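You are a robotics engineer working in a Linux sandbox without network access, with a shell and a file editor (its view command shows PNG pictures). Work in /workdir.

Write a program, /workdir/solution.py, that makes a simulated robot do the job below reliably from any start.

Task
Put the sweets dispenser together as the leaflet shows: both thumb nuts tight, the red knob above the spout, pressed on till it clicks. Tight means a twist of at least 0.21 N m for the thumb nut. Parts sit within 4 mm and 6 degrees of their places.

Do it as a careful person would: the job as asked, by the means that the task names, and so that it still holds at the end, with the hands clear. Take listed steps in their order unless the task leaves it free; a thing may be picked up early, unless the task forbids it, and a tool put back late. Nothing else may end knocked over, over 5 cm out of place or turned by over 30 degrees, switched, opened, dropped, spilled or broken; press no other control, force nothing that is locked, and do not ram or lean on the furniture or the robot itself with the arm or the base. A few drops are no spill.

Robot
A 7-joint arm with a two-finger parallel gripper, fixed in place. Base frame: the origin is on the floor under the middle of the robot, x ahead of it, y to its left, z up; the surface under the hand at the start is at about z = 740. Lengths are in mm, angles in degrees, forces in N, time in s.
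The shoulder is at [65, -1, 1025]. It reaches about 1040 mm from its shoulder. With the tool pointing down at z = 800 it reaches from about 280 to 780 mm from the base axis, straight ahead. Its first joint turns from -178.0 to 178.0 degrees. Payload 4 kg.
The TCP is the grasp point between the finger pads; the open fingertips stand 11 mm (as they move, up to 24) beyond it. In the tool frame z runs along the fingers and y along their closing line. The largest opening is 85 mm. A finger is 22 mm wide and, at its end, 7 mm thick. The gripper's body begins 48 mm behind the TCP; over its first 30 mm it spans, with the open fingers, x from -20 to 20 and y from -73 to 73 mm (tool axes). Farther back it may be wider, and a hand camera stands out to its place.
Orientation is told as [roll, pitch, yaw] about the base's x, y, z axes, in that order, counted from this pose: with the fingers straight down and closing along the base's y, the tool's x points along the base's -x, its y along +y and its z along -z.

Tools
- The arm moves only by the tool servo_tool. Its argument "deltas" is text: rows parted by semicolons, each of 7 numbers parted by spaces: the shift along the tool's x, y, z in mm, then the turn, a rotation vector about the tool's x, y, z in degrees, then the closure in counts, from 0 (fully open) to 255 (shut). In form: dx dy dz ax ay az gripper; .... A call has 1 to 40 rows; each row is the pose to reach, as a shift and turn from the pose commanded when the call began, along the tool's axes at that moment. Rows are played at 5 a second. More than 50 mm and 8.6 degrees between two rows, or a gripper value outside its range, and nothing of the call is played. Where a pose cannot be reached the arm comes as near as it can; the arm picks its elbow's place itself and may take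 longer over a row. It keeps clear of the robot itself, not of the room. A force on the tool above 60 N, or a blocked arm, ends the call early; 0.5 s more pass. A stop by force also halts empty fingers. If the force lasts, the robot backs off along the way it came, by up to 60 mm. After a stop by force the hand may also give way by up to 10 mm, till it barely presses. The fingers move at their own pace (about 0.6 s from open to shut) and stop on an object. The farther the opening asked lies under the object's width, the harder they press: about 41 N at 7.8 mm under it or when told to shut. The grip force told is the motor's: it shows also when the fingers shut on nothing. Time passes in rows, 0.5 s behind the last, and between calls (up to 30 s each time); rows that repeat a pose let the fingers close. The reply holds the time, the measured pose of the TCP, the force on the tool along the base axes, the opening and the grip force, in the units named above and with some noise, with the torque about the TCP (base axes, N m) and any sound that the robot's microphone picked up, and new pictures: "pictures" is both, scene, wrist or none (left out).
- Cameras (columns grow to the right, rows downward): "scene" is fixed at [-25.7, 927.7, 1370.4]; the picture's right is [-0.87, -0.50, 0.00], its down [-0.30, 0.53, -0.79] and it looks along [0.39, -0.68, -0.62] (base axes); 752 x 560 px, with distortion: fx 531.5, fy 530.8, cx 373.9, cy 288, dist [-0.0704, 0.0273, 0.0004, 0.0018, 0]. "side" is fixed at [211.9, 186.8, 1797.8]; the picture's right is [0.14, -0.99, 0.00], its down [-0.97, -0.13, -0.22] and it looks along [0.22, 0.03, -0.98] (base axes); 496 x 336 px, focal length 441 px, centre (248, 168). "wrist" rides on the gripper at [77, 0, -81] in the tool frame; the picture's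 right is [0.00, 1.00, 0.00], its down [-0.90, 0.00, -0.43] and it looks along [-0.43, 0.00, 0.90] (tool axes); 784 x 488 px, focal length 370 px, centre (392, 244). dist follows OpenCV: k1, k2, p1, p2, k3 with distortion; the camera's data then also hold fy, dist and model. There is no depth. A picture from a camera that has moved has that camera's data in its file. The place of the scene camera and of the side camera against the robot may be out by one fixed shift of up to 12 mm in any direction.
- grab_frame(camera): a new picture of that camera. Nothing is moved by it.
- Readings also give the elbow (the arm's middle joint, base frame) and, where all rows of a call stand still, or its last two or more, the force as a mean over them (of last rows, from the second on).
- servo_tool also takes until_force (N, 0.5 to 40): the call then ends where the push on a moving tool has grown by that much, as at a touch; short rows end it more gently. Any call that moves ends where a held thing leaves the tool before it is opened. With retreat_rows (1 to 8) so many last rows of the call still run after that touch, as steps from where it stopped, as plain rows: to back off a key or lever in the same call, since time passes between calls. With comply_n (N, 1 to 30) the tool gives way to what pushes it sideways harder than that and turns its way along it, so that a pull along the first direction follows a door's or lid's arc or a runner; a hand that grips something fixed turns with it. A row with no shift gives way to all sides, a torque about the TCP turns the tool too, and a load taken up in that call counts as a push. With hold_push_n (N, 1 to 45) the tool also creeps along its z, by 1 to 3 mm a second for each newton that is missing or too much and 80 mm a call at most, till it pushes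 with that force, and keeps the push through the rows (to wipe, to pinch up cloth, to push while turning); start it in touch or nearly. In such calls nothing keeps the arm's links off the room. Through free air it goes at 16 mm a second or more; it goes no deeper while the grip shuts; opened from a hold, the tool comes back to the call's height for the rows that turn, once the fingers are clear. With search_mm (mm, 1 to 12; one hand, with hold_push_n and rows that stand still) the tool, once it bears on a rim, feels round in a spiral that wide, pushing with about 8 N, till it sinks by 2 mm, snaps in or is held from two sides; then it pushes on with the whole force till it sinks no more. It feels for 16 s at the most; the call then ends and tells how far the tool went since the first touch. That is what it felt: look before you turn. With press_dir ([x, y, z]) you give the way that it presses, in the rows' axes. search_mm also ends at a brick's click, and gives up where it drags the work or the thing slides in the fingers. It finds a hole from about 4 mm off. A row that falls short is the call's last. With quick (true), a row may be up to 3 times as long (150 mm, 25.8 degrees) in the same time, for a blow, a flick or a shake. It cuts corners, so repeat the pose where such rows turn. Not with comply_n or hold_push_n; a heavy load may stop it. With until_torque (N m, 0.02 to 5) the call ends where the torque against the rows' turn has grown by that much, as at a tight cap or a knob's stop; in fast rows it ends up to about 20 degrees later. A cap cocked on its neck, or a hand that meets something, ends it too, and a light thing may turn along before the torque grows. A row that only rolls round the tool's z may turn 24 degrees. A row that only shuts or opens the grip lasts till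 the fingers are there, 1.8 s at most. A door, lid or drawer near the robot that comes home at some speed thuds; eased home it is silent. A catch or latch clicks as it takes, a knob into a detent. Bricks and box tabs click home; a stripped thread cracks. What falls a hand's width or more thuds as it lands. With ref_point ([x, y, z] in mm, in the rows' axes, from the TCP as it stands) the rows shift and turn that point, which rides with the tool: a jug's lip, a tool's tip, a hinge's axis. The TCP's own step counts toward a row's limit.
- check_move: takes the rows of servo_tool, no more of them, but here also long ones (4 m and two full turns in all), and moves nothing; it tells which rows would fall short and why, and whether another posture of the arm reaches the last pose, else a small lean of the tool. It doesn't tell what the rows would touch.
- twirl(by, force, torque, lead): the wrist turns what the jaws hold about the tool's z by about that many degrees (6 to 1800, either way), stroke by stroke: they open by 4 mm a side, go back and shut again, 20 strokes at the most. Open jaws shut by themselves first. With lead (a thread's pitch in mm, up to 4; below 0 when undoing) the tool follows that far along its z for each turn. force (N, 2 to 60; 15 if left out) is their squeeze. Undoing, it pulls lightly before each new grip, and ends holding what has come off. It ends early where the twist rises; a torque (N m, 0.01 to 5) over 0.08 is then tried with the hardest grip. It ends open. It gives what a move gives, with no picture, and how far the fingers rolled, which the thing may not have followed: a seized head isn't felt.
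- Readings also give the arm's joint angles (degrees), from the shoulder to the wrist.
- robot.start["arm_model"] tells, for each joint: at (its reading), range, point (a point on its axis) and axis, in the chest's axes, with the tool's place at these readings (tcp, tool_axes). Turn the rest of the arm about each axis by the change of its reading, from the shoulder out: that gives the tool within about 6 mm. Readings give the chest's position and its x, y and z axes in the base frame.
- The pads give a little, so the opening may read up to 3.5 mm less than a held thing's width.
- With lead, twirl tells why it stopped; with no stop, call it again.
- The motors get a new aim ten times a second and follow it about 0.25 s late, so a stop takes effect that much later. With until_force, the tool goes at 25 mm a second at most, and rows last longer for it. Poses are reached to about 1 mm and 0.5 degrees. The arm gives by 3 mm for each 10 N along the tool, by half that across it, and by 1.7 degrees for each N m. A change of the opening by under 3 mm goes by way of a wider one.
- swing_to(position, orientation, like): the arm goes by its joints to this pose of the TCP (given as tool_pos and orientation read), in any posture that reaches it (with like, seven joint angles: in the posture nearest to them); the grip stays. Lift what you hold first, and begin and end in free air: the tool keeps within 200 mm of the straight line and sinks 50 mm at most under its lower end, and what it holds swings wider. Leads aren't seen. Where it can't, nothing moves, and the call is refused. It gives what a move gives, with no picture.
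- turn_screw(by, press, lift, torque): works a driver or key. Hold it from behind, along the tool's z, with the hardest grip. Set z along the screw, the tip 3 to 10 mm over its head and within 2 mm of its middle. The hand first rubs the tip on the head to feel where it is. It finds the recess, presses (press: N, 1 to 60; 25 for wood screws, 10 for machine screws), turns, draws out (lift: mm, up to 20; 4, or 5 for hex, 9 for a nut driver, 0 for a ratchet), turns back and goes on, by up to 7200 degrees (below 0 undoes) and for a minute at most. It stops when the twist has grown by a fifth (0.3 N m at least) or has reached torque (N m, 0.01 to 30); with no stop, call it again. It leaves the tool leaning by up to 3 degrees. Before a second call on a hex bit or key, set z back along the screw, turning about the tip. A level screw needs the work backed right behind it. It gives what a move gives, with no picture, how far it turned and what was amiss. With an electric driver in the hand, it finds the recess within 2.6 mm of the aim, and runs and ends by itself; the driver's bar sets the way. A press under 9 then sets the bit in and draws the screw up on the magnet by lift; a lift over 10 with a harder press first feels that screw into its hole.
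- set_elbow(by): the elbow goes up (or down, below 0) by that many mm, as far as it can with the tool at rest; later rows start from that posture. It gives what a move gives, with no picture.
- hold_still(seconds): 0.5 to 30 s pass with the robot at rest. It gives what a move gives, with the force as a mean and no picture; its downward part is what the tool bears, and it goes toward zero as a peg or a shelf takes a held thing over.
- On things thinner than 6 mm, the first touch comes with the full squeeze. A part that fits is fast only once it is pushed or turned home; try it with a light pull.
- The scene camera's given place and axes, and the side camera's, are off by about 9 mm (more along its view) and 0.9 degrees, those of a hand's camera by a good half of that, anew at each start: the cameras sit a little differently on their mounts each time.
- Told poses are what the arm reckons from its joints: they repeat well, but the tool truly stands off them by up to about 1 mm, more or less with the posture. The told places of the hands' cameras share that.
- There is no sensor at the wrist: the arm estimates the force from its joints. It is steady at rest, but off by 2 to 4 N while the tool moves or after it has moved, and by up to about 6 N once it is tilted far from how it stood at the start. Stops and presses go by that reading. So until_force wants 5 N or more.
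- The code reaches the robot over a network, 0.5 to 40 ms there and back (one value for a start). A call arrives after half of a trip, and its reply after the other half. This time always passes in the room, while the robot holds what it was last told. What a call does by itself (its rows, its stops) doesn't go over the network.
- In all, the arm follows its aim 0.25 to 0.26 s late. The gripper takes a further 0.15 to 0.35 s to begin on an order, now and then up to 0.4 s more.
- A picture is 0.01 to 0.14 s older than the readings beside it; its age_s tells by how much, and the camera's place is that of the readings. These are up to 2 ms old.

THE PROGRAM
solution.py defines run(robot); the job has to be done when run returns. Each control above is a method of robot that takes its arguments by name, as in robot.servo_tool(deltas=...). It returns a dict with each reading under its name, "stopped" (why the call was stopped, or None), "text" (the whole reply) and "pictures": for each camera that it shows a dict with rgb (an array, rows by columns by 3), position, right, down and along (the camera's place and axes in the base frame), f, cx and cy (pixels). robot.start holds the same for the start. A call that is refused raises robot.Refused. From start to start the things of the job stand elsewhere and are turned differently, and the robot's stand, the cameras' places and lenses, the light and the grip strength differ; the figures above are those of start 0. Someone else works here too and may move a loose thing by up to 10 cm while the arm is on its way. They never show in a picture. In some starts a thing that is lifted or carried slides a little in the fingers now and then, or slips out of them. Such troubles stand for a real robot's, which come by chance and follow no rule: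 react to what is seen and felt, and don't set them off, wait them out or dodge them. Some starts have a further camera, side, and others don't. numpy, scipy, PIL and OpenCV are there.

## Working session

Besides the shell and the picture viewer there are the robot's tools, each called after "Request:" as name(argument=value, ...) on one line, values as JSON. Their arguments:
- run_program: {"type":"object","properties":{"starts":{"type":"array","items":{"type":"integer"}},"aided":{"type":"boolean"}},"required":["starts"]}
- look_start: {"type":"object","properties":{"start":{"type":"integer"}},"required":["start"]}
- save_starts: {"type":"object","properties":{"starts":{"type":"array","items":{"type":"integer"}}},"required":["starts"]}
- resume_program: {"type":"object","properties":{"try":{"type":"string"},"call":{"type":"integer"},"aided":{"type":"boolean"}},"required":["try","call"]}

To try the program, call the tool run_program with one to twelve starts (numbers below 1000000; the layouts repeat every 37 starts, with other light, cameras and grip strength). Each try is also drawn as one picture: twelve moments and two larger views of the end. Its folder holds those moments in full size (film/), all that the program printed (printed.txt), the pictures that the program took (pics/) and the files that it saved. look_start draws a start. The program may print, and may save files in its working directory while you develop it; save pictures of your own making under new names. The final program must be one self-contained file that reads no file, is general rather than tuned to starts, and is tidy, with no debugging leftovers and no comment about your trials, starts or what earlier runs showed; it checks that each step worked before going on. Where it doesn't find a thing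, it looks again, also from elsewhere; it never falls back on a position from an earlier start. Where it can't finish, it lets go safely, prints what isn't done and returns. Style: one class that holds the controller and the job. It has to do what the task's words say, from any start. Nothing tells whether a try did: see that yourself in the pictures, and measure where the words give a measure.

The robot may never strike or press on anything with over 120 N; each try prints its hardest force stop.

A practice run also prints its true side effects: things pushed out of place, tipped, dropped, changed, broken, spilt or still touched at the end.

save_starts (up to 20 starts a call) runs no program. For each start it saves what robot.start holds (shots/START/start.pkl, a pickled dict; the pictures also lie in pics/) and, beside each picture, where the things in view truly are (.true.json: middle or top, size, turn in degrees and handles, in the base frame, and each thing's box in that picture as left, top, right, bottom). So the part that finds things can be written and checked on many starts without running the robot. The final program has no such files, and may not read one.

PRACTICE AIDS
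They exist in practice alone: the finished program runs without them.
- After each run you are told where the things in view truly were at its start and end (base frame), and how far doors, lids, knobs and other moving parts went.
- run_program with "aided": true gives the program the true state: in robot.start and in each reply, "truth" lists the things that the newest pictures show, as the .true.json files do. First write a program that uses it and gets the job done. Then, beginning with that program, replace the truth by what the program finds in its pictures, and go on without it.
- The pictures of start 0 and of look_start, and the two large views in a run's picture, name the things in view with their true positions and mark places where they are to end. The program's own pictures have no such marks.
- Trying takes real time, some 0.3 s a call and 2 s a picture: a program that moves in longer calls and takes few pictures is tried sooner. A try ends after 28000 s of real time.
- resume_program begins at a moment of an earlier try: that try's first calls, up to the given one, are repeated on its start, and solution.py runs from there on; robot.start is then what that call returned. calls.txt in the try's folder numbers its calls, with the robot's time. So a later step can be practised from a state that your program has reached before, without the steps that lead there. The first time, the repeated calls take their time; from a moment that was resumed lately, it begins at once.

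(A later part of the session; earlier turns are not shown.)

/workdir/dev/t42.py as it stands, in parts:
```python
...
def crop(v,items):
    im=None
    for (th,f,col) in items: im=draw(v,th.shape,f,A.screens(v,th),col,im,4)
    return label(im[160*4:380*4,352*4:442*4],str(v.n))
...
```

Request:
run_program(starts=[1028,1029,1030,1031,1032], aided=false)

```text
start 1028: the program ran to its end; ended at 1636 s after 608 calls; force stops 0; side effects: none; picture: runs/066_start1028/film.png
truly, at the start (base frame, mm): catch dish middle [354.0, 201.0, 751.0], turned 72.0 degrees; wheel housing middle [452.0, 532.0, 766.0], turned -147.0 degrees; paddle wheel middle [39.0, 565.0, 759.0], turned -9.0 degrees; sweets hopper middle [211.0, 695.0, 797.0], turned -83.0 degrees; hopper baffle middle [625.0, 337.0, 770.0], turned 98.0 degrees; hopper lid middle [506.0, 270.0, 754.0], turned 20.0 degrees; sweets ticket middle [465.0, 99.0, 770.0], turned -65.0 degrees; thumb nut middle [123.0, 370.0, 747.0], turned 75.0 degrees; thumb nut middle [562.0, 185.0, 747.0], turned -89.0 degrees; dispenser knob middle [535.0, 382.0, 752.0], turned 125.0 degrees; dispenser stand middle [323.0, 422.0, 808.0], turned -45.0 degrees
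truly, at the end (base frame, mm): catch dish middle [284.0, 383.0, 761.0], turned -45.0 degrees; wheel housing middle [354.0, 451.0, 836.0], turned 135.0 degrees; paddle wheel middle [348.0, 445.0, 840.0], turned -46.0 degrees; sweets hopper middle [354.0, 451.0, 921.0], turned -46.0 degrees; hopper baffle middle [354.0, 451.0, 938.0], turned 134.0 degrees; hopper lid middle [354.0, 450.0, 984.0], turned 134.0 degrees; sweets ticket middle [353.0, 450.0, 1007.0], turned 134.0 degrees; thumb nut middle [285.0, 520.0, 876.0], turned 135.0 degrees; thumb nut middle [422.0, 383.0, 876.0], turned -153.0 degrees; dispenser knob middle [321.0, 419.0, 840.0], turned -46.0 degrees; dispenser stand middle [322.0, 421.0, 808.0], turned -45.0 degrees
The dish is in place.
The housing is in place.
The wheel is in place.
The hopper is in place.
The left nut is in place.
The right nut is in place.
The knob is in place.
The baffle is in place.
The lid is in place.
The ticket is in place.
The dispenser is put together.

start 1029: the program ran to its end; ended at 1722 s after 706 calls; force stops 0; side effects: none; picture: runs/066_start1029/film.png
truly, at the start (base frame, mm): catch dish middle [380.0, 131.0, 751.0], turned -123.0 degrees; wheel housing middle [279.0, 237.0, 766.0], turned 108.0 degrees; paddle wheel middle [45.0, 591.0, 759.0], turned -8.0 degrees; sweets hopper middle [300.0, 613.0, 797.0], turned 49.0 degrees; hopper baffle middle [680.0, 195.0, 770.0], turned -47.0 degrees; hopper lid middle [572.0, 288.0, 754.0], turned 54.0 degrees; sweets ticket middle [518.0, 140.0, 770.0], turned -26.0 degrees; thumb nut middle [155.0, 496.0, 747.0], turned 86.0 degrees; thumb nut middle [100.0, 408.0, 747.0], turned -38.0 degrees; dispenser knob middle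 [647.0, 119.0, 752.0], turned 111.0 degrees
truly, at the end (base frame, mm): catch dish middle [319.0, 348.0, 761.0], turned 135.0 degrees; wheel housing middle [389.0, 417.0, 836.0], turned 135.0 degrees; paddle wheel middle [383.0, 411.0, 840.0], turned -44.0 degrees; sweets hopper middle [388.0, 417.0, 921.0], turned 134.0 degrees; hopper baffle middle [389.0, 417.0, 938.0], turned -45.0 degrees; hopper lid middle [389.0, 418.0, 984.0], turned 134.0 degrees; sweets ticket middle [388.0, 419.0, 1007.0], turned 134.0 degrees; thumb nut middle [320.0, 485.0, 876.0], turned 153.0 degrees; thumb nut middle [457.0, 348.0, 876.0], turned -150.0 degrees; dispenser knob middle [356.0, 384.0, 840.0], turned 136.0 degrees; dispenser stand middle [358.0, 386.0, 808.0], turned -45.0 degrees; leaflet middle [630.0, 607.0, 873.0], turned -43.0 degrees
The dish is in place.
The housing is in place.
The wheel is in place.
The hopper is in place.
The left nut is in place.
The right nut is in place.
Setback: the knob slipped out of the fingers.
The knob is in place.
The baffle is in place.
The lid is in place.
The ticket is in place.
The dispenser is put together.

start 1030: the program ran to its end; ended at 1159 s after 588 calls; force stops 0; side effects: none; picture: runs/066_start1030/film.png
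truly, at the start (base frame, mm): catch dish middle [214.0, 310.0, 751.0], turned -141.0 degrees; wheel housing middle [47.0, 582.0, 766.0], turned -128.0 degrees; paddle wheel middle [204.0, 448.0, 759.0], turned 9.0 degrees; sweets hopper middle [234.0, 626.0, 797.0], turned -45.0 degrees; hopper baffle middle [654.0, 229.0, 770.0], turned -144.0 degrees; hopper lid middle [490.0, 134.0, 754.0], turned -32.0 degrees; sweets ticket middle [569.0, 21.0, 770.0], turned -62.0 degrees; thumb nut middle [339.0, 203.0, 747.0], turned -11.0 degrees; thumb nut middle [501.0, 417.0, 747.0], turned -13.0 degrees; dispenser knob middle [836.0, 73.0, 752.0], turned -125.0 degrees; dispenser stand middle [393.0, 351.0, 808.0], turned -45.0 degrees; ticket rest middle [571.0, 22.0, 748.0], turned -62.0 degrees; leaflet middle [605.0, 568.0, 873.0], turned -38.0 degrees
truly, at the end (base frame, mm): catch dish middle [356.0, 313.0, 761.0], turned -44.0 degrees; wheel housing middle [425.0, 383.0, 836.0], turned 135.0 degrees; paddle wheel middle [419.0, 377.0, 840.0], turned -44.0 degrees; sweets hopper middle [424.0, 383.0, 921.0], turned -45.0 degrees; hopper baffle middle [425.0, 384.0, 938.0], turned -45.0 degrees; hopper lid middle [424.0, 383.0, 984.0], turned 135.0 degrees; sweets ticket middle [425.0, 384.0, 1007.0], turned 134.0 degrees; thumb nut middle [493.0, 314.0, 876.0], turned -87.0 degrees; thumb nut middle [356.0, 450.0, 876.0], turned 88.0 degrees; dispenser knob middle [392.0, 350.0, 840.0], turned 136.0 degrees; dispenser stand middle [394.0, 351.0, 808.0], turned -45.0 degrees; leaflet middle [605.0, 568.0, 873.0], turned -38.0 degrees
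Setback: the dish is not where it was.
The dish is in place.
The housing is in place.
The wheel is in place.
The hopper is in place.
The left nut is in place.
The right nut is in place.
The knob is in place.
The baffle is in place.
The lid is in place.
The ticket is in place.
The dispenser is put together.

start 1031: the program ran to its end; ended at 1518 s after 616 calls; force stops 0; side effects: none; picture: runs/066_start1031/film.png
truly, at the start (base frame, mm): catch dish middle [440.0, 158.0, 751.0], turned 65.0 degrees; wheel housing middle [128.0, 390.0, 766.0], turned -125.0 degrees; paddle wheel middle [64.0, 535.0, 759.0], turned -22.0 degrees; sweets hopper middle [201.0, 702.0, 797.0], turned 48.0 degrees; hopper baffle middle [753.0, 168.0, 770.0], turned 76.0 degrees; hopper lid middle [569.0, 244.0, 754.0], turned 122.0 degrees; sweets ticket middle [555.0, 65.0, 770.0], turned -55.0 degrees; thumb nut middle [166.0, 511.0, 747.0], turned 18.0 degrees; thumb nut middle [574.0, -14.0, 747.0], turned 38.0 degrees; dispenser knob middle [687.0, 93.0, 752.0], turned -63.0 degrees; ticket rest middle [557.0, 66.0, 748.0], turned -55.0 degrees
truly, at the end (base frame, mm): catch dish middle [319.0, 348.0, 761.0], turned 135.0 degrees; wheel housing middle [389.0, 418.0, 836.0], turned 135.0 degrees; paddle wheel middle [383.0, 412.0, 840.0], turned -45.0 degrees; sweets hopper middle [389.0, 417.0, 921.0], turned 135.0 degrees; hopper baffle middle [389.0, 416.0, 938.0], turned 135.0 degrees; hopper lid middle [388.0, 417.0, 984.0], turned -46.0 degrees; sweets ticket middle [388.0, 416.0, 1007.0], turned 134.0 degrees; thumb nut middle [321.0, 486.0, 876.0], turned 60.0 degrees; thumb nut middle [458.0, 348.0, 876.0], turned 57.0 degrees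; dispenser knob middle [356.0, 385.0, 840.0], turned 135.0 degrees; dispenser stand middle [358.0, 386.0, 808.0], turned -45.0 degrees; leaflet middle [547.0, 577.0, 873.0], turned -44.0 degrees
The dish is in place.
The housing is in place.
The wheel is in place.
The hopper is in place.
The left nut is in place.
The right nut is in place.
The knob is in place.
The baffle is in place.
The lid is in place.
The ticket is in place.
The dispenser is put together.

start 1032: the program ran to its end; ended at 2023 s after 1052 calls; force stops 0; side effects: none; picture: runs/066_start1032/film.png
truly, at the start (base frame, mm): catch dish middle [522.0, 243.0, 751.0], turned -150.0 degrees; wheel housing middle [377.0, 689.0, 766.0], turned 62.0 degrees; paddle wheel middle [80.0, 520.0, 759.0], turned -14.0 degrees; sweets hopper middle [233.0, 697.0, 797.0], turned -47.0 degrees; hopper baffle middle [581.0, 345.0, 770.0], turned -24.0 degrees; hopper lid middle [665.0, 91.0, 754.0], turned 169.0 degrees; sweets ticket middle [755.0, 181.0, 770.0], turned -70.0 degrees; thumb nut middle [97.0, 693.0, 747.0], turned 53.0 degrees; thumb nut middle [440.0, 134.0, 747.0], turned -157.0 degrees; dispenser knob middle [728.0, 271.0, 752.0], turned -135.0 degrees; dispenser stand middle [393.0, 422.0, 808.0], turned -45.0 degrees
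truly, at the end (base frame, mm): catch dish middle [355.0, 383.0, 761.0], turned -45.0 degrees; wheel housing middle [425.0, 452.0, 836.0], turned 135.0 degrees; paddle wheel middle [418.0, 446.0, 840.0], turned 135.0 degrees; sweets hopper middle [425.0, 451.0, 921.0], turned -45.0 degrees; hopper baffle middle [425.0, 452.0, 938.0], turned -45.0 degrees; hopper lid middle [425.0, 451.0, 984.0], turned -46.0 degrees; sweets ticket middle [425.0, 450.0, 1007.0], turned 134.0 degrees; thumb nut middle [355.0, 520.0, 876.0], turned 62.0 degrees; thumb nut middle [492.0, 383.0, 876.0], turned -132.0 degrees; dispenser knob middle [391.0, 419.0, 840.0], turned 135.0 degrees; dispenser stand middle [393.0, 421.0, 808.0], turned -45.0 degrees
The dish is in place.
The housing is in place.
Setback: the wheel slipped out of the fingers.
The wheel is in place.
The hopper is in place.
Setback: the left nut slipped out of the fingers.
Setback: the left nut slipped out of the fingers.
Setback: the left nut slipped out of the fingers.
The left nut is in place.
Setback: the right nut slipped out of the fingers.
The right nut is in place.
The knob is in place.
The baffle is in place.
The lid is in place.
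The ticket is in place.
The dispenser is put together.
```

```bash
cd /workdir; cmp solution.py dev/solution_064.py && echo same; ls runs | tail -20; wc solution.py; for d in runs/066_*; do echo $d; ls $d; grep -c twirl $d/calls.txt; done
```

```text
same
063_start1016
063_start1017
063_start1018
063_start1019
063_start1020
063_start1021
064_start1022
064_start1023
064_start1024
064_start1025
064_start1026
064_start1027
065_start1019
065_start1021
065_start1027
066_start1028
066_start1029
066_start1030
066_start1031
066_start1032
 1729 10931 88476 solution.py
runs/066_start1028
calls.txt
film
film.png
pics
printed.txt
solution.py
54
runs/066_start1029
calls.txt
film
film.png
pics
printed.txt
solution.py
80
runs/066_start1030
calls.txt
film
film.png
pics
printed.txt
solution.py
18
runs/066_start1031
calls.txt
film
film.png
pics
printed.txt
solution.py
61
runs/066_start1032
calls.txt
film
film.png
pics
printed.txt
solution.py
33
```

View /workdir/runs/066_start1032/film.png

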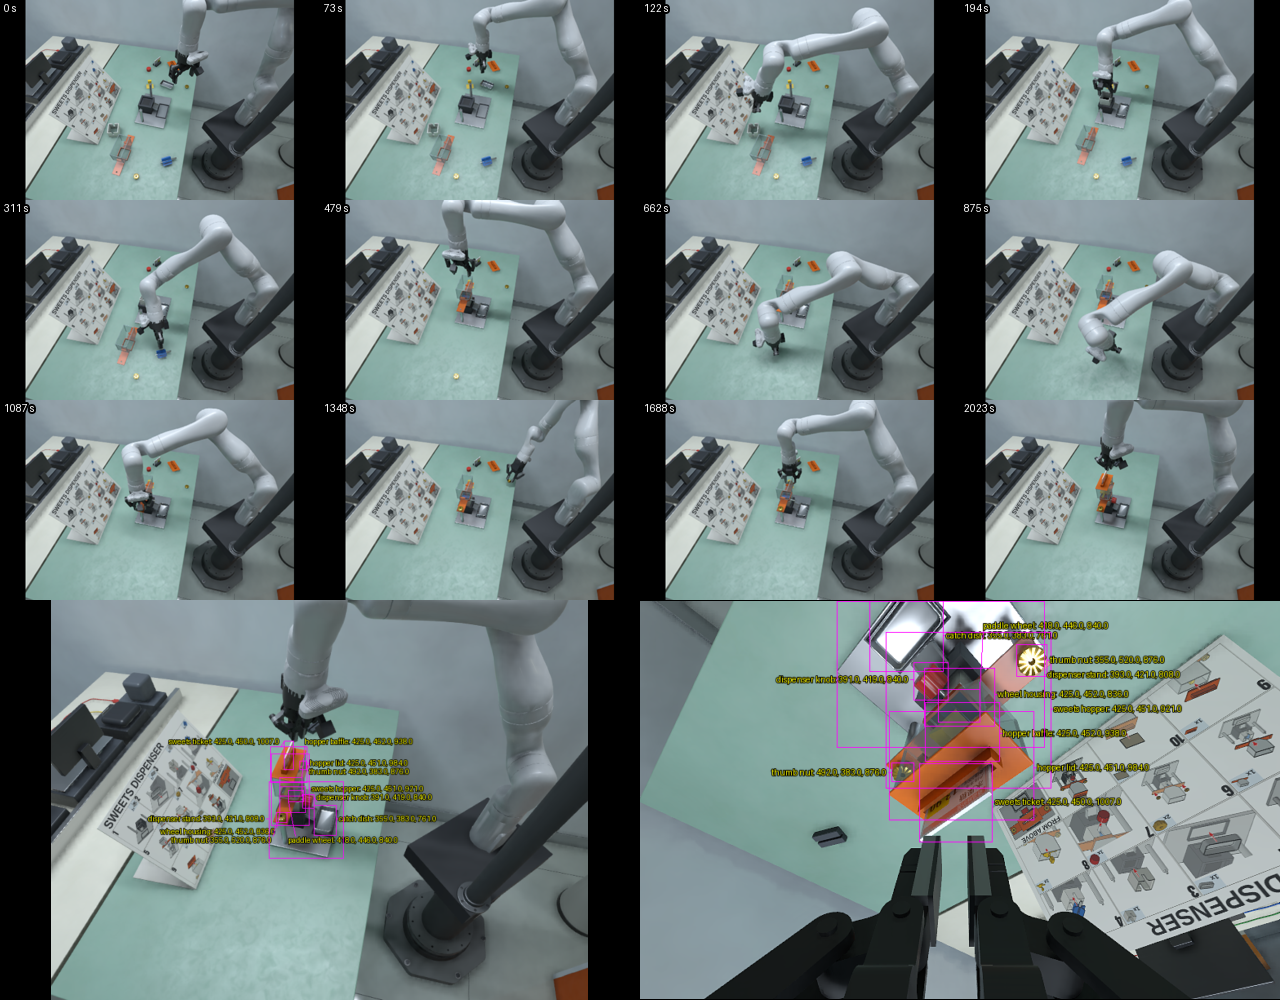

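```bash
cd /workdir; cat runs/066_start1032/printed.txt; ls runs/066_start1032/film; for d in runs/063_* runs/064_* runs/066_*; do cmp -s $d/solution.py solution.py && echo "$d same" || echo "$d differs"; done
```

```text
The dish is in place.
The housing is in place.
Setback: the wheel slipped out of the fingers.
The wheel is in place.
The hopper is in place.
Setback: the left nut slipped out of the fingers.
Setback: the left nut slipped out of the fingers.
Setback: the left nut slipped out of the fingers.
The left nut is in place.
Setback: the right nut slipped out of the fingers.
The right nut is in place.
The knob is in place.
The baffle is in place.
The lid is in place.
The ticket is in place.
The dispenser is put together.
00_0s.png
01_73s.png
02_122s.png
03_194s.png
04_311s.png
05_479s.png
06_662s.png
07_875s.png
08_1087s.png
09_1348s.png
10_1688s.png
11_2023s.png
runs/063_start1016 same
runs/063_start1017 same
runs/063_start1018 same
runs/063_start1019 same
runs/063_start1020 same
runs/063_start1021 same
runs/064_start1022 same
runs/064_start1023 same
runs/064_start1024 same
runs/064_start1025 same
runs/064_start1026 same
runs/064_start1027 same
runs/066_start1028 same
runs/066_start1029 same
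runs/066_start1030 same
runs/066_start1031 same
runs/066_start1032 same
```

```bash
cd /workdir; python3 -c "
from PIL import Image
ims=[Image.open(f'runs/066_start{s}/film.png').crop((0,600,1280,1000)) for s in (1028,1029,1030,1031)]
o=Image.new('RGB',(1280,1600))
for i,m in enumerate(ims): o.paste(m,(0,400*i))
o.save('dev/ends_066.png')
"; for s in 1028 1029 1030 1031; do echo == $s; cat runs/066_start$s/printed.txt; done; ls runs/066_start1032/pics | wc -l; cut -c1-170 runs/066_start1032/calls.txt | sed -n 60,190p
```

```text
== 1028
The dish is in place.
The housing is in place.
The wheel is in place.
The hopper is in place.
The left nut is in place.
The right nut is in place.
The knob is in place.
The baffle is in place.
The lid is in place.
The ticket is in place.
The dispenser is put together.
== 1029
The dish is in place.
The housing is in place.
The wheel is in place.
The hopper is in place.
The left nut is in place.
The right nut is in place.
Setback: the knob slipped out of the fingers.
The knob is in place.
The baffle is in place.
The lid is in place.
The ticket is in place.
The dispenser is put together.
== 1030
Setback: the dish is not where it was.
The dish is in place.
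The housing is in place.
The wheel is in place.
The hopper is in place.
The left nut is in place.
The right nut is in place.
The knob is in place.
The baffle is in place.
The lid is in place.
The ticket is in place.
The dispenser is put together.
== 1031
The dish is in place.
The housing is in place.
The wheel is in place.
The hopper is in place.
The left nut is in place.
The right nut is in place.
The knob is in place.
The baffle is in place.
The lid is in place.
The ticket is in place.
The dispenser is put together.
392
60 91.7 s servo_tool
61 91.8 s check_move
62 96.1 s servo_tool
63 100.5 s servo_tool
64 100.5 s grab_frame
65 101.5 s servo_tool
66 101.5 s grab_frame
67 102.7 s servo_tool
68 103.6 s servo_tool
69 104.5 s servo_tool
70 105.5 s servo_tool
71 106.6 s servo_tool
72 107.5 s servo_tool
73 107.5 s grab_frame
74 108.8 s servo_tool
75 109.7 s servo_tool
76 110.6 s servo_tool
77 111.5 s servo_tool
78 114.2 s servo_tool
79 115.9 s servo_tool
80 117.0 s servo_tool
81 117.0 s grab_frame
82 117.5 s check_move
83 121.8 s servo_tool
84 122.8 s servo_tool
85 122.8 s grab_frame
86 122.9 s check_move
87 125.2 s servo_tool
88 125.2 s grab_frame
89 125.7 s check_move
90 130.0 s servo_tool
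91 132.6 s servo_tool
92 132.6 s grab_frame
93 132.8 s check_move
94 137.1 s servo_tool
95 141.4 s servo_tool
96 145.7 s servo_tool
97 150.0 s servo_tool
98 151.7 s servo_tool
99 151.8 s grab_frame
100 154.9 s servo_tool
101 155.0 s check_move
102 159.3 s servo_tool
103 163.6 s servo_tool
104 164.9 s servo_tool
105 164.9 s grab_frame
106 168.9 s servo_tool
107 168.9 s grab_frame
108 169.9 s servo_tool
109 170.8 s servo_tool
110 171.7 s servo_tool
111 173.4 s servo_tool
112 176.6 s servo_tool
113 177.6 s servo_tool
114 178.5 s servo_tool
115 179.4 s servo_tool
116 180.3 s servo_tool
117 182.3 s servo_tool
118 182.3 s grab_frame
119 184.1 s servo_tool
120 184.2 s check_move
121 188.5 s servo_tool
122 190.4 s servo_tool
123 190.4 s grab_frame
124 191.4 s servo_tool
125 191.5 s grab_frame
126 192.6 s servo_tool
127 193.5 s servo_tool
128 194.4 s servo_tool
129 195.4 s servo_tool
130 197.9 s servo_tool
131 198.8 s servo_tool
132 198.8 s grab_frame
133 200.0 s servo_tool
134 200.9 s servo_tool
135 201.8 s servo_tool
136 202.7 s servo_tool
137 206.0 s servo_tool
138 207.5 s servo_tool
139 208.6 s servo_tool
140 208.6 s grab_frame
141 208.8 s check_move
142 213.1 s servo_tool
143 214.0 s servo_tool
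144 214.0 s grab_frame
145 214.2 s check_move
146 216.6 s servo_tool
147 216.6 s grab_frame
148 219.6 s servo_tool
149 219.7 s check_move
150 223.8 s servo_tool
151 223.8 s grab_frame
152 228.5 s servo_tool
153 228.5 s grab_frame
154 229.5 s servo_tool
155 230.6 s servo_tool
156 231.5 s servo_tool
157 232.4 s servo_tool
158 234.9 s servo_tool
159 235.8 s servo_tool
160 236.7 s servo_tool
161 237.6 s servo_tool
162 238.6 s servo_tool
163 240.1 s servo_tool
164 240.1 s grab_frame
165 241.0 s servo_tool
166 241.2 s check_move
167 244.2 s servo_tool
168 245.7 s servo_tool
169 246.8 s servo_tool
170 246.8 s check_move
171 248.5 s servo_tool
172 248.5 s grab_frame
173 248.7 s check_move
174 251.0 s servo_tool
175 251.0 s grab_frame
176 251.1 s check_move
177 255.4 s servo_tool
178 258.5 s servo_tool
179 258.6 s grab_frame
180 266.6 s check_move
181 270.3 s servo_tool
182 270.3 s grab_frame
183 270.5 s check_move
184 274.4 s servo_tool
185 274.4 s grab_frame
186 274.6 s check_move
187 278.3 s servo_tool
188 278.3 s grab_frame
189 278.5 s check_move
190 282.4 s servo_tool
```

View /workdir/dev/ends_066.png

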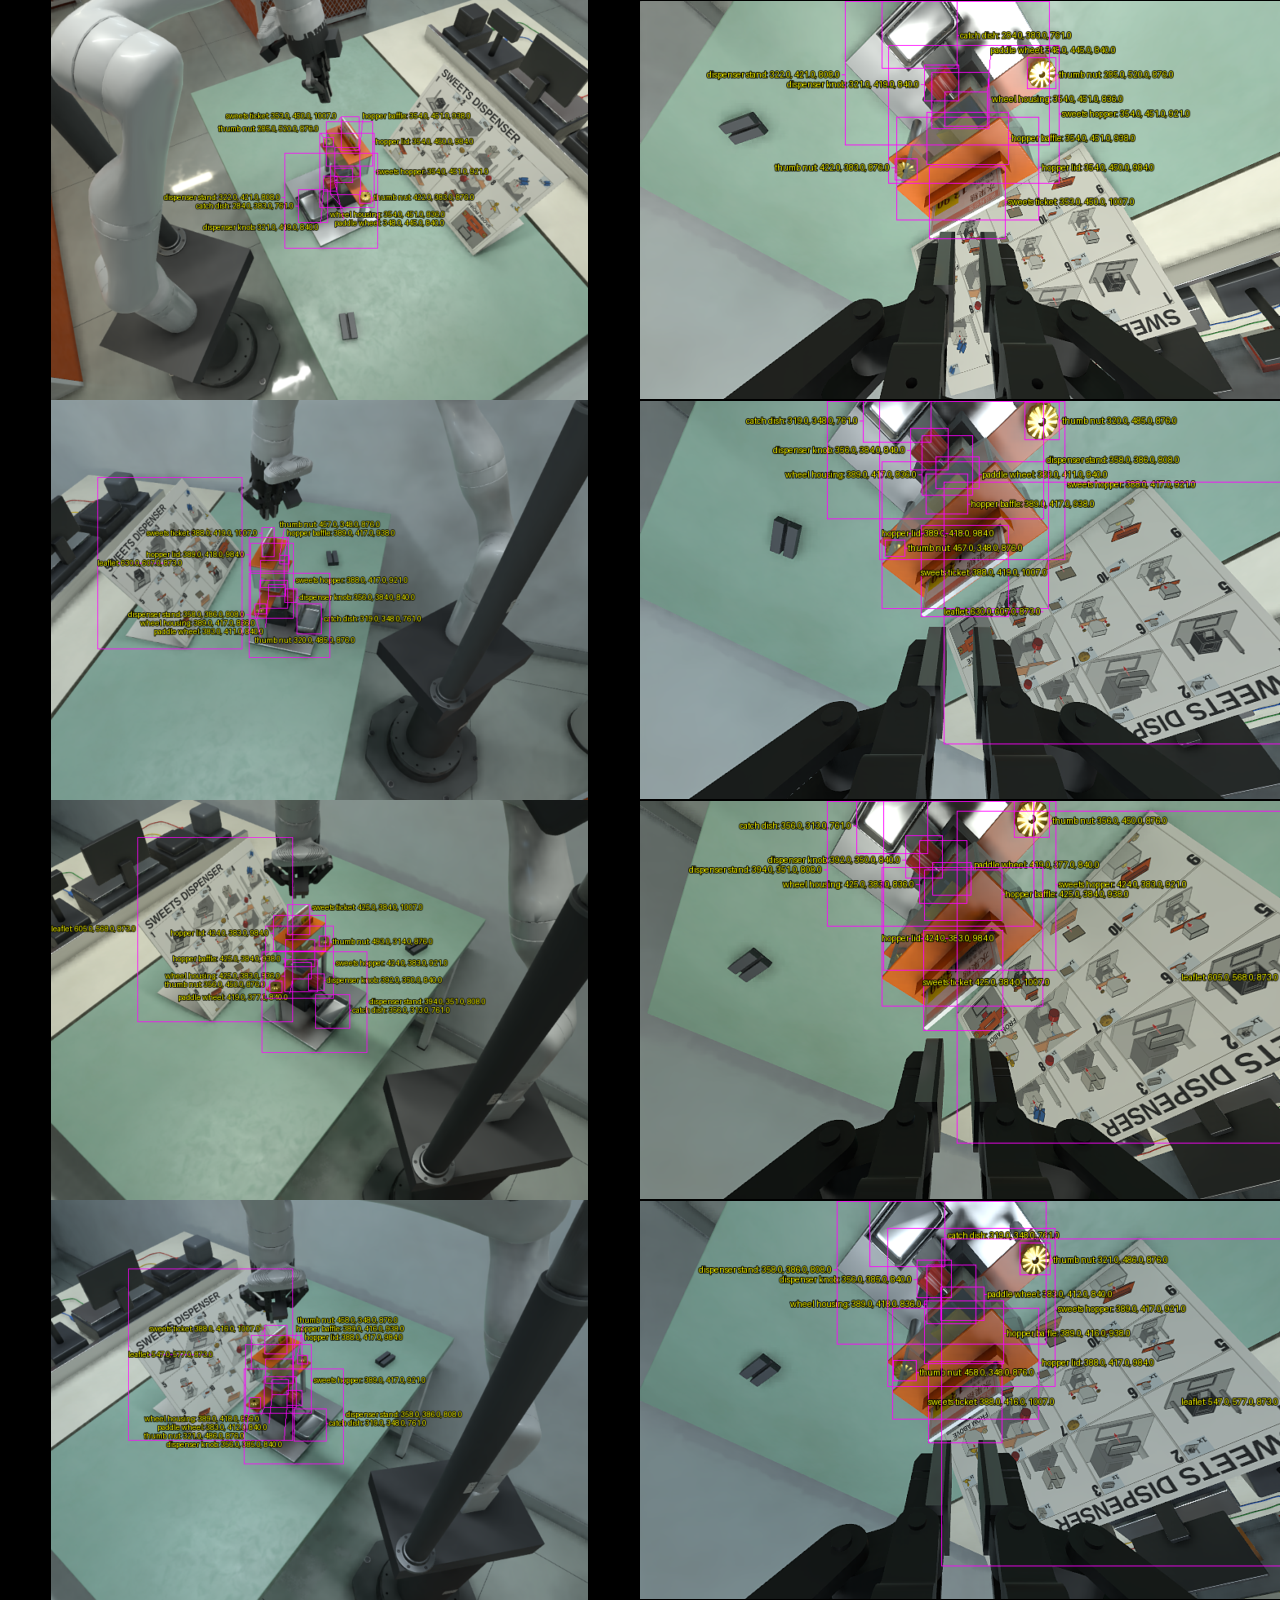

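```bash
cd /workdir; ls runs/066_start1032/pics | grep png | sed -n 35,80p | tr '\n' ' '; echo; grep -n "def \(tighten\|screw\|run_nut\|fit_nut\|put_nut\|nut\|seat_nut\|twist\)" solution.py; grep -n "twirl" solution.py; for d in runs/063_* runs/064_* runs/066_*; do echo -n "$d twirls: "; grep -c twirl $d/calls.txt; done
```

```text
1050_wrist.png 1058_wrist.png 1062_wrist.png 1065_wrist.png 1070_wrist.png 1072_wrist.png 1083_wrist.png 1091_wrist.png 1093_wrist.png 109_wrist.png 1101_wrist.png 1104_wrist.png 1108_wrist.png 1111_wrist.png 1114_wrist.png 1117_wrist.png 118_wrist.png 126_wrist.png 128_wrist.png 140_wrist.png 146_wrist.png 148_wrist.png 156_wrist.png 165_wrist.png 169_wrist.png 172_wrist.png 177_wrist.png 179_wrist.png 191_wrist.png 200_wrist.png 203_wrist.png 208_wrist.png 211_wrist.png 215_wrist.png 218_wrist.png 221_wrist.png 229_wrist.png 231_wrist.png 243_wrist.png 247_wrist.png 249_wrist.png 258_wrist.png 261_wrist.png 266_wrist.png 269_wrist.png 272_wrist.png 
320:def nut_shape():
1581:    def twist(self, nut, torque):
1587:    def tighten(self, nut):
1584:        reply = self.note(self.robot.twirl(by=60, force=60, torque=torque, lead=1))
runs/063_start1016 twirls: 19
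runs/063_start1017 twirls: 44
runs/063_start1018 twirls: 29
runs/063_start1019 twirls: 18
runs/063_start1020 twirls: 21
runs/063_start1021 twirls: 80
runs/064_start1022 twirls: 20
runs/064_start1023 twirls: 78
runs/064_start1024 twirls: 64
runs/064_start1025 twirls: 18
runs/064_start1026 twirls: 20
runs/064_start1027 twirls: 82
runs/066_start1028 twirls: 54
runs/066_start1029 twirls: 80
runs/066_start1030 twirls: 18
runs/066_start1031 twirls: 61
runs/066_start1032 twirls: 33
```

```bash
cd /workdir; sed -n 1575,1640p solution.py; for s in 063_start1017 063_start1018 063_start1021 064_start1023 064_start1024 064_start1027 066_start1028 066_start1029 066_start1031 066_start1032; do echo -n "$s: "; awk '{print $4}' runs/$s/calls.txt | uniq -c | awk '$2=="twirl"{printf "%s ", $1}'; echo; done; python3 -c "
from PIL import Image, ImageDraw
ns=[172,177,179,191,200,203,208,211,215,218,221,229,231,243,247,249]
o=Image.new('RGB',(4*392,4*244))
for i,n in enumerate(ns):
    m=Image.open(f'runs/066_start1032/pics/{n:03d}_wrist.png').convert('RGB').resize((392,244))
    ImageDraw.Draw(m).text((4,4),str(n),fill=(255,255,0))
    o.paste(m,(392*(i%4),244*(i//4)))
o.save('dev/wheel_1032.png')
"
```

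```text
        raise RuntimeError('the %s does not catch on its stud' % nut.name)

    def round_nut(self, nut, roll, height=2):
        """The tool pose, so far rolled, that has the fingers round a nut on its stud."""
        return shifted(self.seat(nut) @ nut.grips[0].tool, height * Z, roll * Z)

    def twist(self, nut, torque):
        """Give the nut a stroke with the hardest grip; True if the twist rose to the torque."""
        self.move(self.round_nut(nut, 30))
        reply = self.note(self.robot.twirl(by=60, force=60, torque=torque, lead=1))
        return 'twist' in (reply['stopped'] or '')

    def tighten(self, nut):
        """Run a caught nut down in short strokes, which the hopper leaves room for, and tighten it.

        Weak fingers slip on the nut's ribs and gain little with each stroke, so they make more.
        """
        shut, wide = [round(255 * (1 - opening / OPEN)) for opening in (23, 33)]
        rolls = [self.round_nut(nut, roll) for roll in np.linspace(STROKE, -STROKE, 4)]
        self.move(rolls[0], exact=True)
        for _ in range(6):
            self.play((rolls + rolls[::-1]) * 5, ([shut] * 4 + [wide] * 4) * 5)
        if not any(self.twist(nut, SNUG) and self.twist(nut, SNUG) for _ in range(20)):
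            raise RuntimeError('the %s does not come to bear' % nut.name)
        for _ in range(round(max(4, 2.3 * (36 - self.strength)))):
            self.twist(nut, FIRM)
        if not any(self.twist(nut, min(TIGHT, 0.008 * self.strength)) for _ in range(4)):
            raise RuntimeError('the %s does not stay tight' % nut.name)
        self.move(self.round_nut(nut, 0))
        self.move(self.round_nut(nut, 0, 57))
        nut.pose = self.seat(nut)

    def engaged(self, thing):
        """Whether a nut is on its stud, or the knob on its shaft, however far."""
        frame = inv(self.seat(thing)) @ thing.pose
        return (norm(frame[:2, 3]) < 4 and -6 < frame[2, 3] < thing.way_in + 5
                and abs(frame[2, 2]) > 0.96)

    def seated(self, thing):
        shift, angle = mismatch(thing, thing.pose, self.seat(thing))
        return shift < 3.5 and (angle < 5 or thing.name == 'wheel')

    def confirm(self, thing):
        """Look at a part that has just been let go; True if it plainly sits in its place.

        The ticket shows only its edge from here, which does not tell.
        """
        view = self.look()
        self.follow_stand([view], thing)
        frame, share = self.fit(thing, thing.pose, [view], [2, 2, 1.5, 2, 2, 2], NARROW)
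        if share > 0.6:
            thing.pose = frame
        return share > 0.6 and self.seated(thing) and thing.name != 'ticket'

    def turn_over(self, thing):
        """Put a part that cannot be taken straight to its seat down in a better way."""
        spot = self.free_spot(thing)
        handy = self.handy_places(thing, spot)
        plan = (handy and self.plan(thing, thing.grips, lambda grip: handy)
                or self.plan(thing, thing.grips,
                             lambda grip: self.resting_places(thing, grip, spot)))
        if plan is None:
            return self.shove(thing)
        self.grasp(thing, plan)
        self.lift()
        self.set_down(plan.goal)
063_start1017: 1 1 1 1 1 1 1 1 1 1 1 1 1 1 1 1 1 1 1 1 1 1 1 1 1 1 1 1 1 1 1 1 1 1 1 1 1 1 1 1 1 1 1 1 
063_start1018: 1 1 1 1 1 1 1 1 1 1 1 1 1 1 1 1 1 1 1 1 1 1 1 1 1 1 1 1 1 
063_start1021: 1 1 1 1 1 1 1 1 1 1 1 1 1 1 1 1 1 1 1 1 1 1 1 1 1 1 1 1 1 1 1 1 1 1 1 1 1 1 1 1 1 1 1 1 1 1 1 1 1 1 1 1 1 1 1 1 1 1 1 1 1 1 1 1 1 1 1 1 1 1 1 1 1 1 1 1 1 1 1 1 
064_start1023: 1 1 1 1 1 1 1 1 1 1 1 1 1 1 1 1 1 1 1 1 1 1 1 1 1 1 1 1 1 1 1 1 1 1 1 1 1 1 1 1 1 1 1 1 1 1 1 1 1 1 1 1 1 1 1 1 1 1 1 1 1 1 1 1 1 1 1 1 1 1 1 1 1 1 1 1 1 1 
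064_start1024: 1 1 1 1 1 1 1 1 1 1 1 1 1 1 1 1 1 1 1 1 1 1 1 1 1 1 1 1 1 1 1 1 1 1 1 1 1 1 1 1 1 1 1 1 1 1 1 1 1 1 1 1 1 1 1 1 1 1 1 1 1 1 1 1 
064_start1027: 1 1 1 1 1 1 1 1 1 1 1 1 1 1 1 1 1 1 1 1 1 1 1 1 1 1 1 1 1 1 1 1 1 1 1 1 1 1 1 1 1 1 1 1 1 1 1 1 1 1 1 1 1 1 1 1 1 1 1 1 1 1 1 1 1 1 1 1 1 1 1 1 1 1 1 1 1 1 1 1 1 1 
066_start1028: 1 1 1 1 1 1 1 1 1 1 1 1 1 1 1 1 1 1 1 1 1 1 1 1 1 1 1 1 1 1 1 1 1 1 1 1 1 1 1 1 1 1 1 1 1 1 1 1 1 1 1 1 1 1 
066_start1029: 1 1 1 1 1 1 1 1 1 1 1 1 1 1 1 1 1 1 1 1 1 1 1 1 1 1 1 1 1 1 1 1 1 1 1 1 1 1 1 1 1 1 1 1 1 1 1 1 1 1 1 1 1 1 1 1 1 1 1 1 1 1 1 1 1 1 1 1 1 1 1 1 1 1 1 1 1 1 1 1 
066_start1031: 1 1 1 1 1 1 1 1 1 1 1 1 1 1 1 1 1 1 1 1 1 1 1 1 1 1 1 1 1 1 1 1 1 1 1 1 1 1 1 1 1 1 1 1 1 1 1 1 1 1 1 1 1 1 1 1 1 1 1 1 1 
066_start1032: 1 1 1 1 1 1 1 1 1 1 1 1 1 1 1 1 1 1 1 1 1 1 1 1 1 1 1 1 1 1 1 1 1 
```

View /workdir/dev/wheel_1032.png

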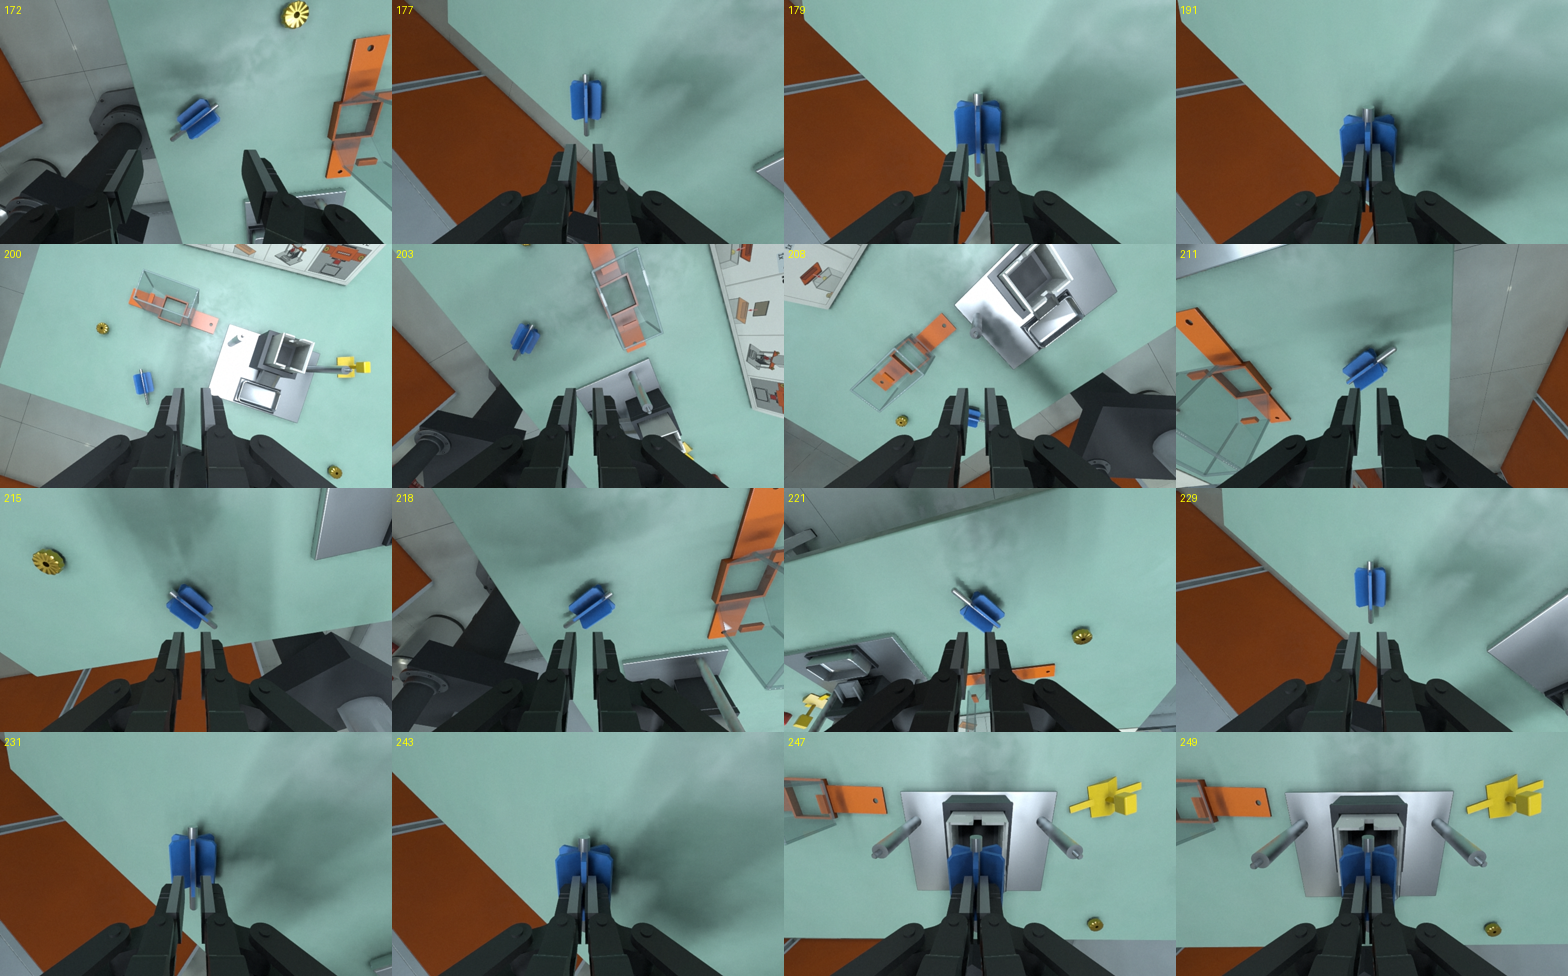

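```bash
cd /workdir; grep -n "^TIGHT\|^SNUG\|^FIRM\|TIGHT,\|self.strength =" solution.py; for s in 066_start1028 066_start1031 063_start1017; do echo "$s"; awk '{if($4=="twirl")printf "%.1f ", $2-p; if($4=="grab_frame"&&l=="x")printf ""; p=$2}' runs/$s/calls.txt; echo; done; ls runs/066_start1028/pics/*.json | sed -n 30p | xargs cat | head -c 800; echo; python3 -m py_compile solution.py && echo compiles; grep -n "open(\|truth\|pickle\|imwrite\|\.save(" solution.py
```

```text
29:SNUG = 0.14                             # the twist in N m that tells that a nut bears on the hopper
30:TIGHT = 0.24                            # the twist that proves it tight, if the fingers can give it
31:FIRM = 0.38                             # the twist to which the nuts are tightened
658:        self.strength = 0.0         # the force of their hardest grip
1392:        self.strength = self.reply['finger_force']
1601:        if not any(self.twist(nut, min(TIGHT, 0.008 * self.strength)) for _ in range(4)):
066_start1028
6.3 6.3 6.3 14.8 12.6 16.3 17.4 12.8 15.4 18.0 13.2 13.2 16.9 16.1 13.0 12.9 16.5 16.4 16.2 17.2 16.6 14.3 6.9 26.4 6.9 6.9 16.4 13.2 6.3 6.6 14.1 12.7 17.4 7.5 7.5 7.5 7.4 7.4 16.1 7.5 7.5 16.9 7.5 7.5 17.0 13.3 7.5 17.9 16.7 8.8 17.0 13.1 17.4 13.0 
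066_start1031
6.3 6.6 6.3 6.6 6.3 13.0 12.8 7.5 6.9 7.5 7.5 8.1 7.5 7.4 7.4 7.4 7.4 7.5 7.5 7.6 7.5 7.5 7.5 7.5 7.5 7.5 7.5 7.5 7.5 7.5 12.6 6.3 6.3 6.3 15.1 13.0 6.9 7.5 6.9 6.9 7.5 7.5 7.5 7.5 6.9 7.5 7.5 7.5 7.8 7.5 7.8 7.8 8.1 7.5 7.8 8.1 7.5 16.1 15.5 16.4 12.7 
063_start1017
6.3 6.3 6.3 15.0 12.9 13.2 13.0 17.0 13.3 16.3 16.6 7.2 26.8 7.0 16.7 13.7 13.7 17.6 17.0 13.8 7.6 14.3 6.3 6.3 6.4 14.7 12.6 13.0 16.2 16.6 7.2 17.7 31.8 13.8 17.3 17.0 6.9 15.8 16.2 6.9 7.8 14.3 15.9 14.0 
{"position": [409.6, 598.4, 892.2], "right": [0.8358, 0.549, -0.0015], "down": [0.4962, -0.7541, 0.4303], "along": [0.2351, -0.3604, -0.9027], "f": 370.4, "cx": 392.0, "cy": 244.0, "age_s": 0.093}
compiles
```

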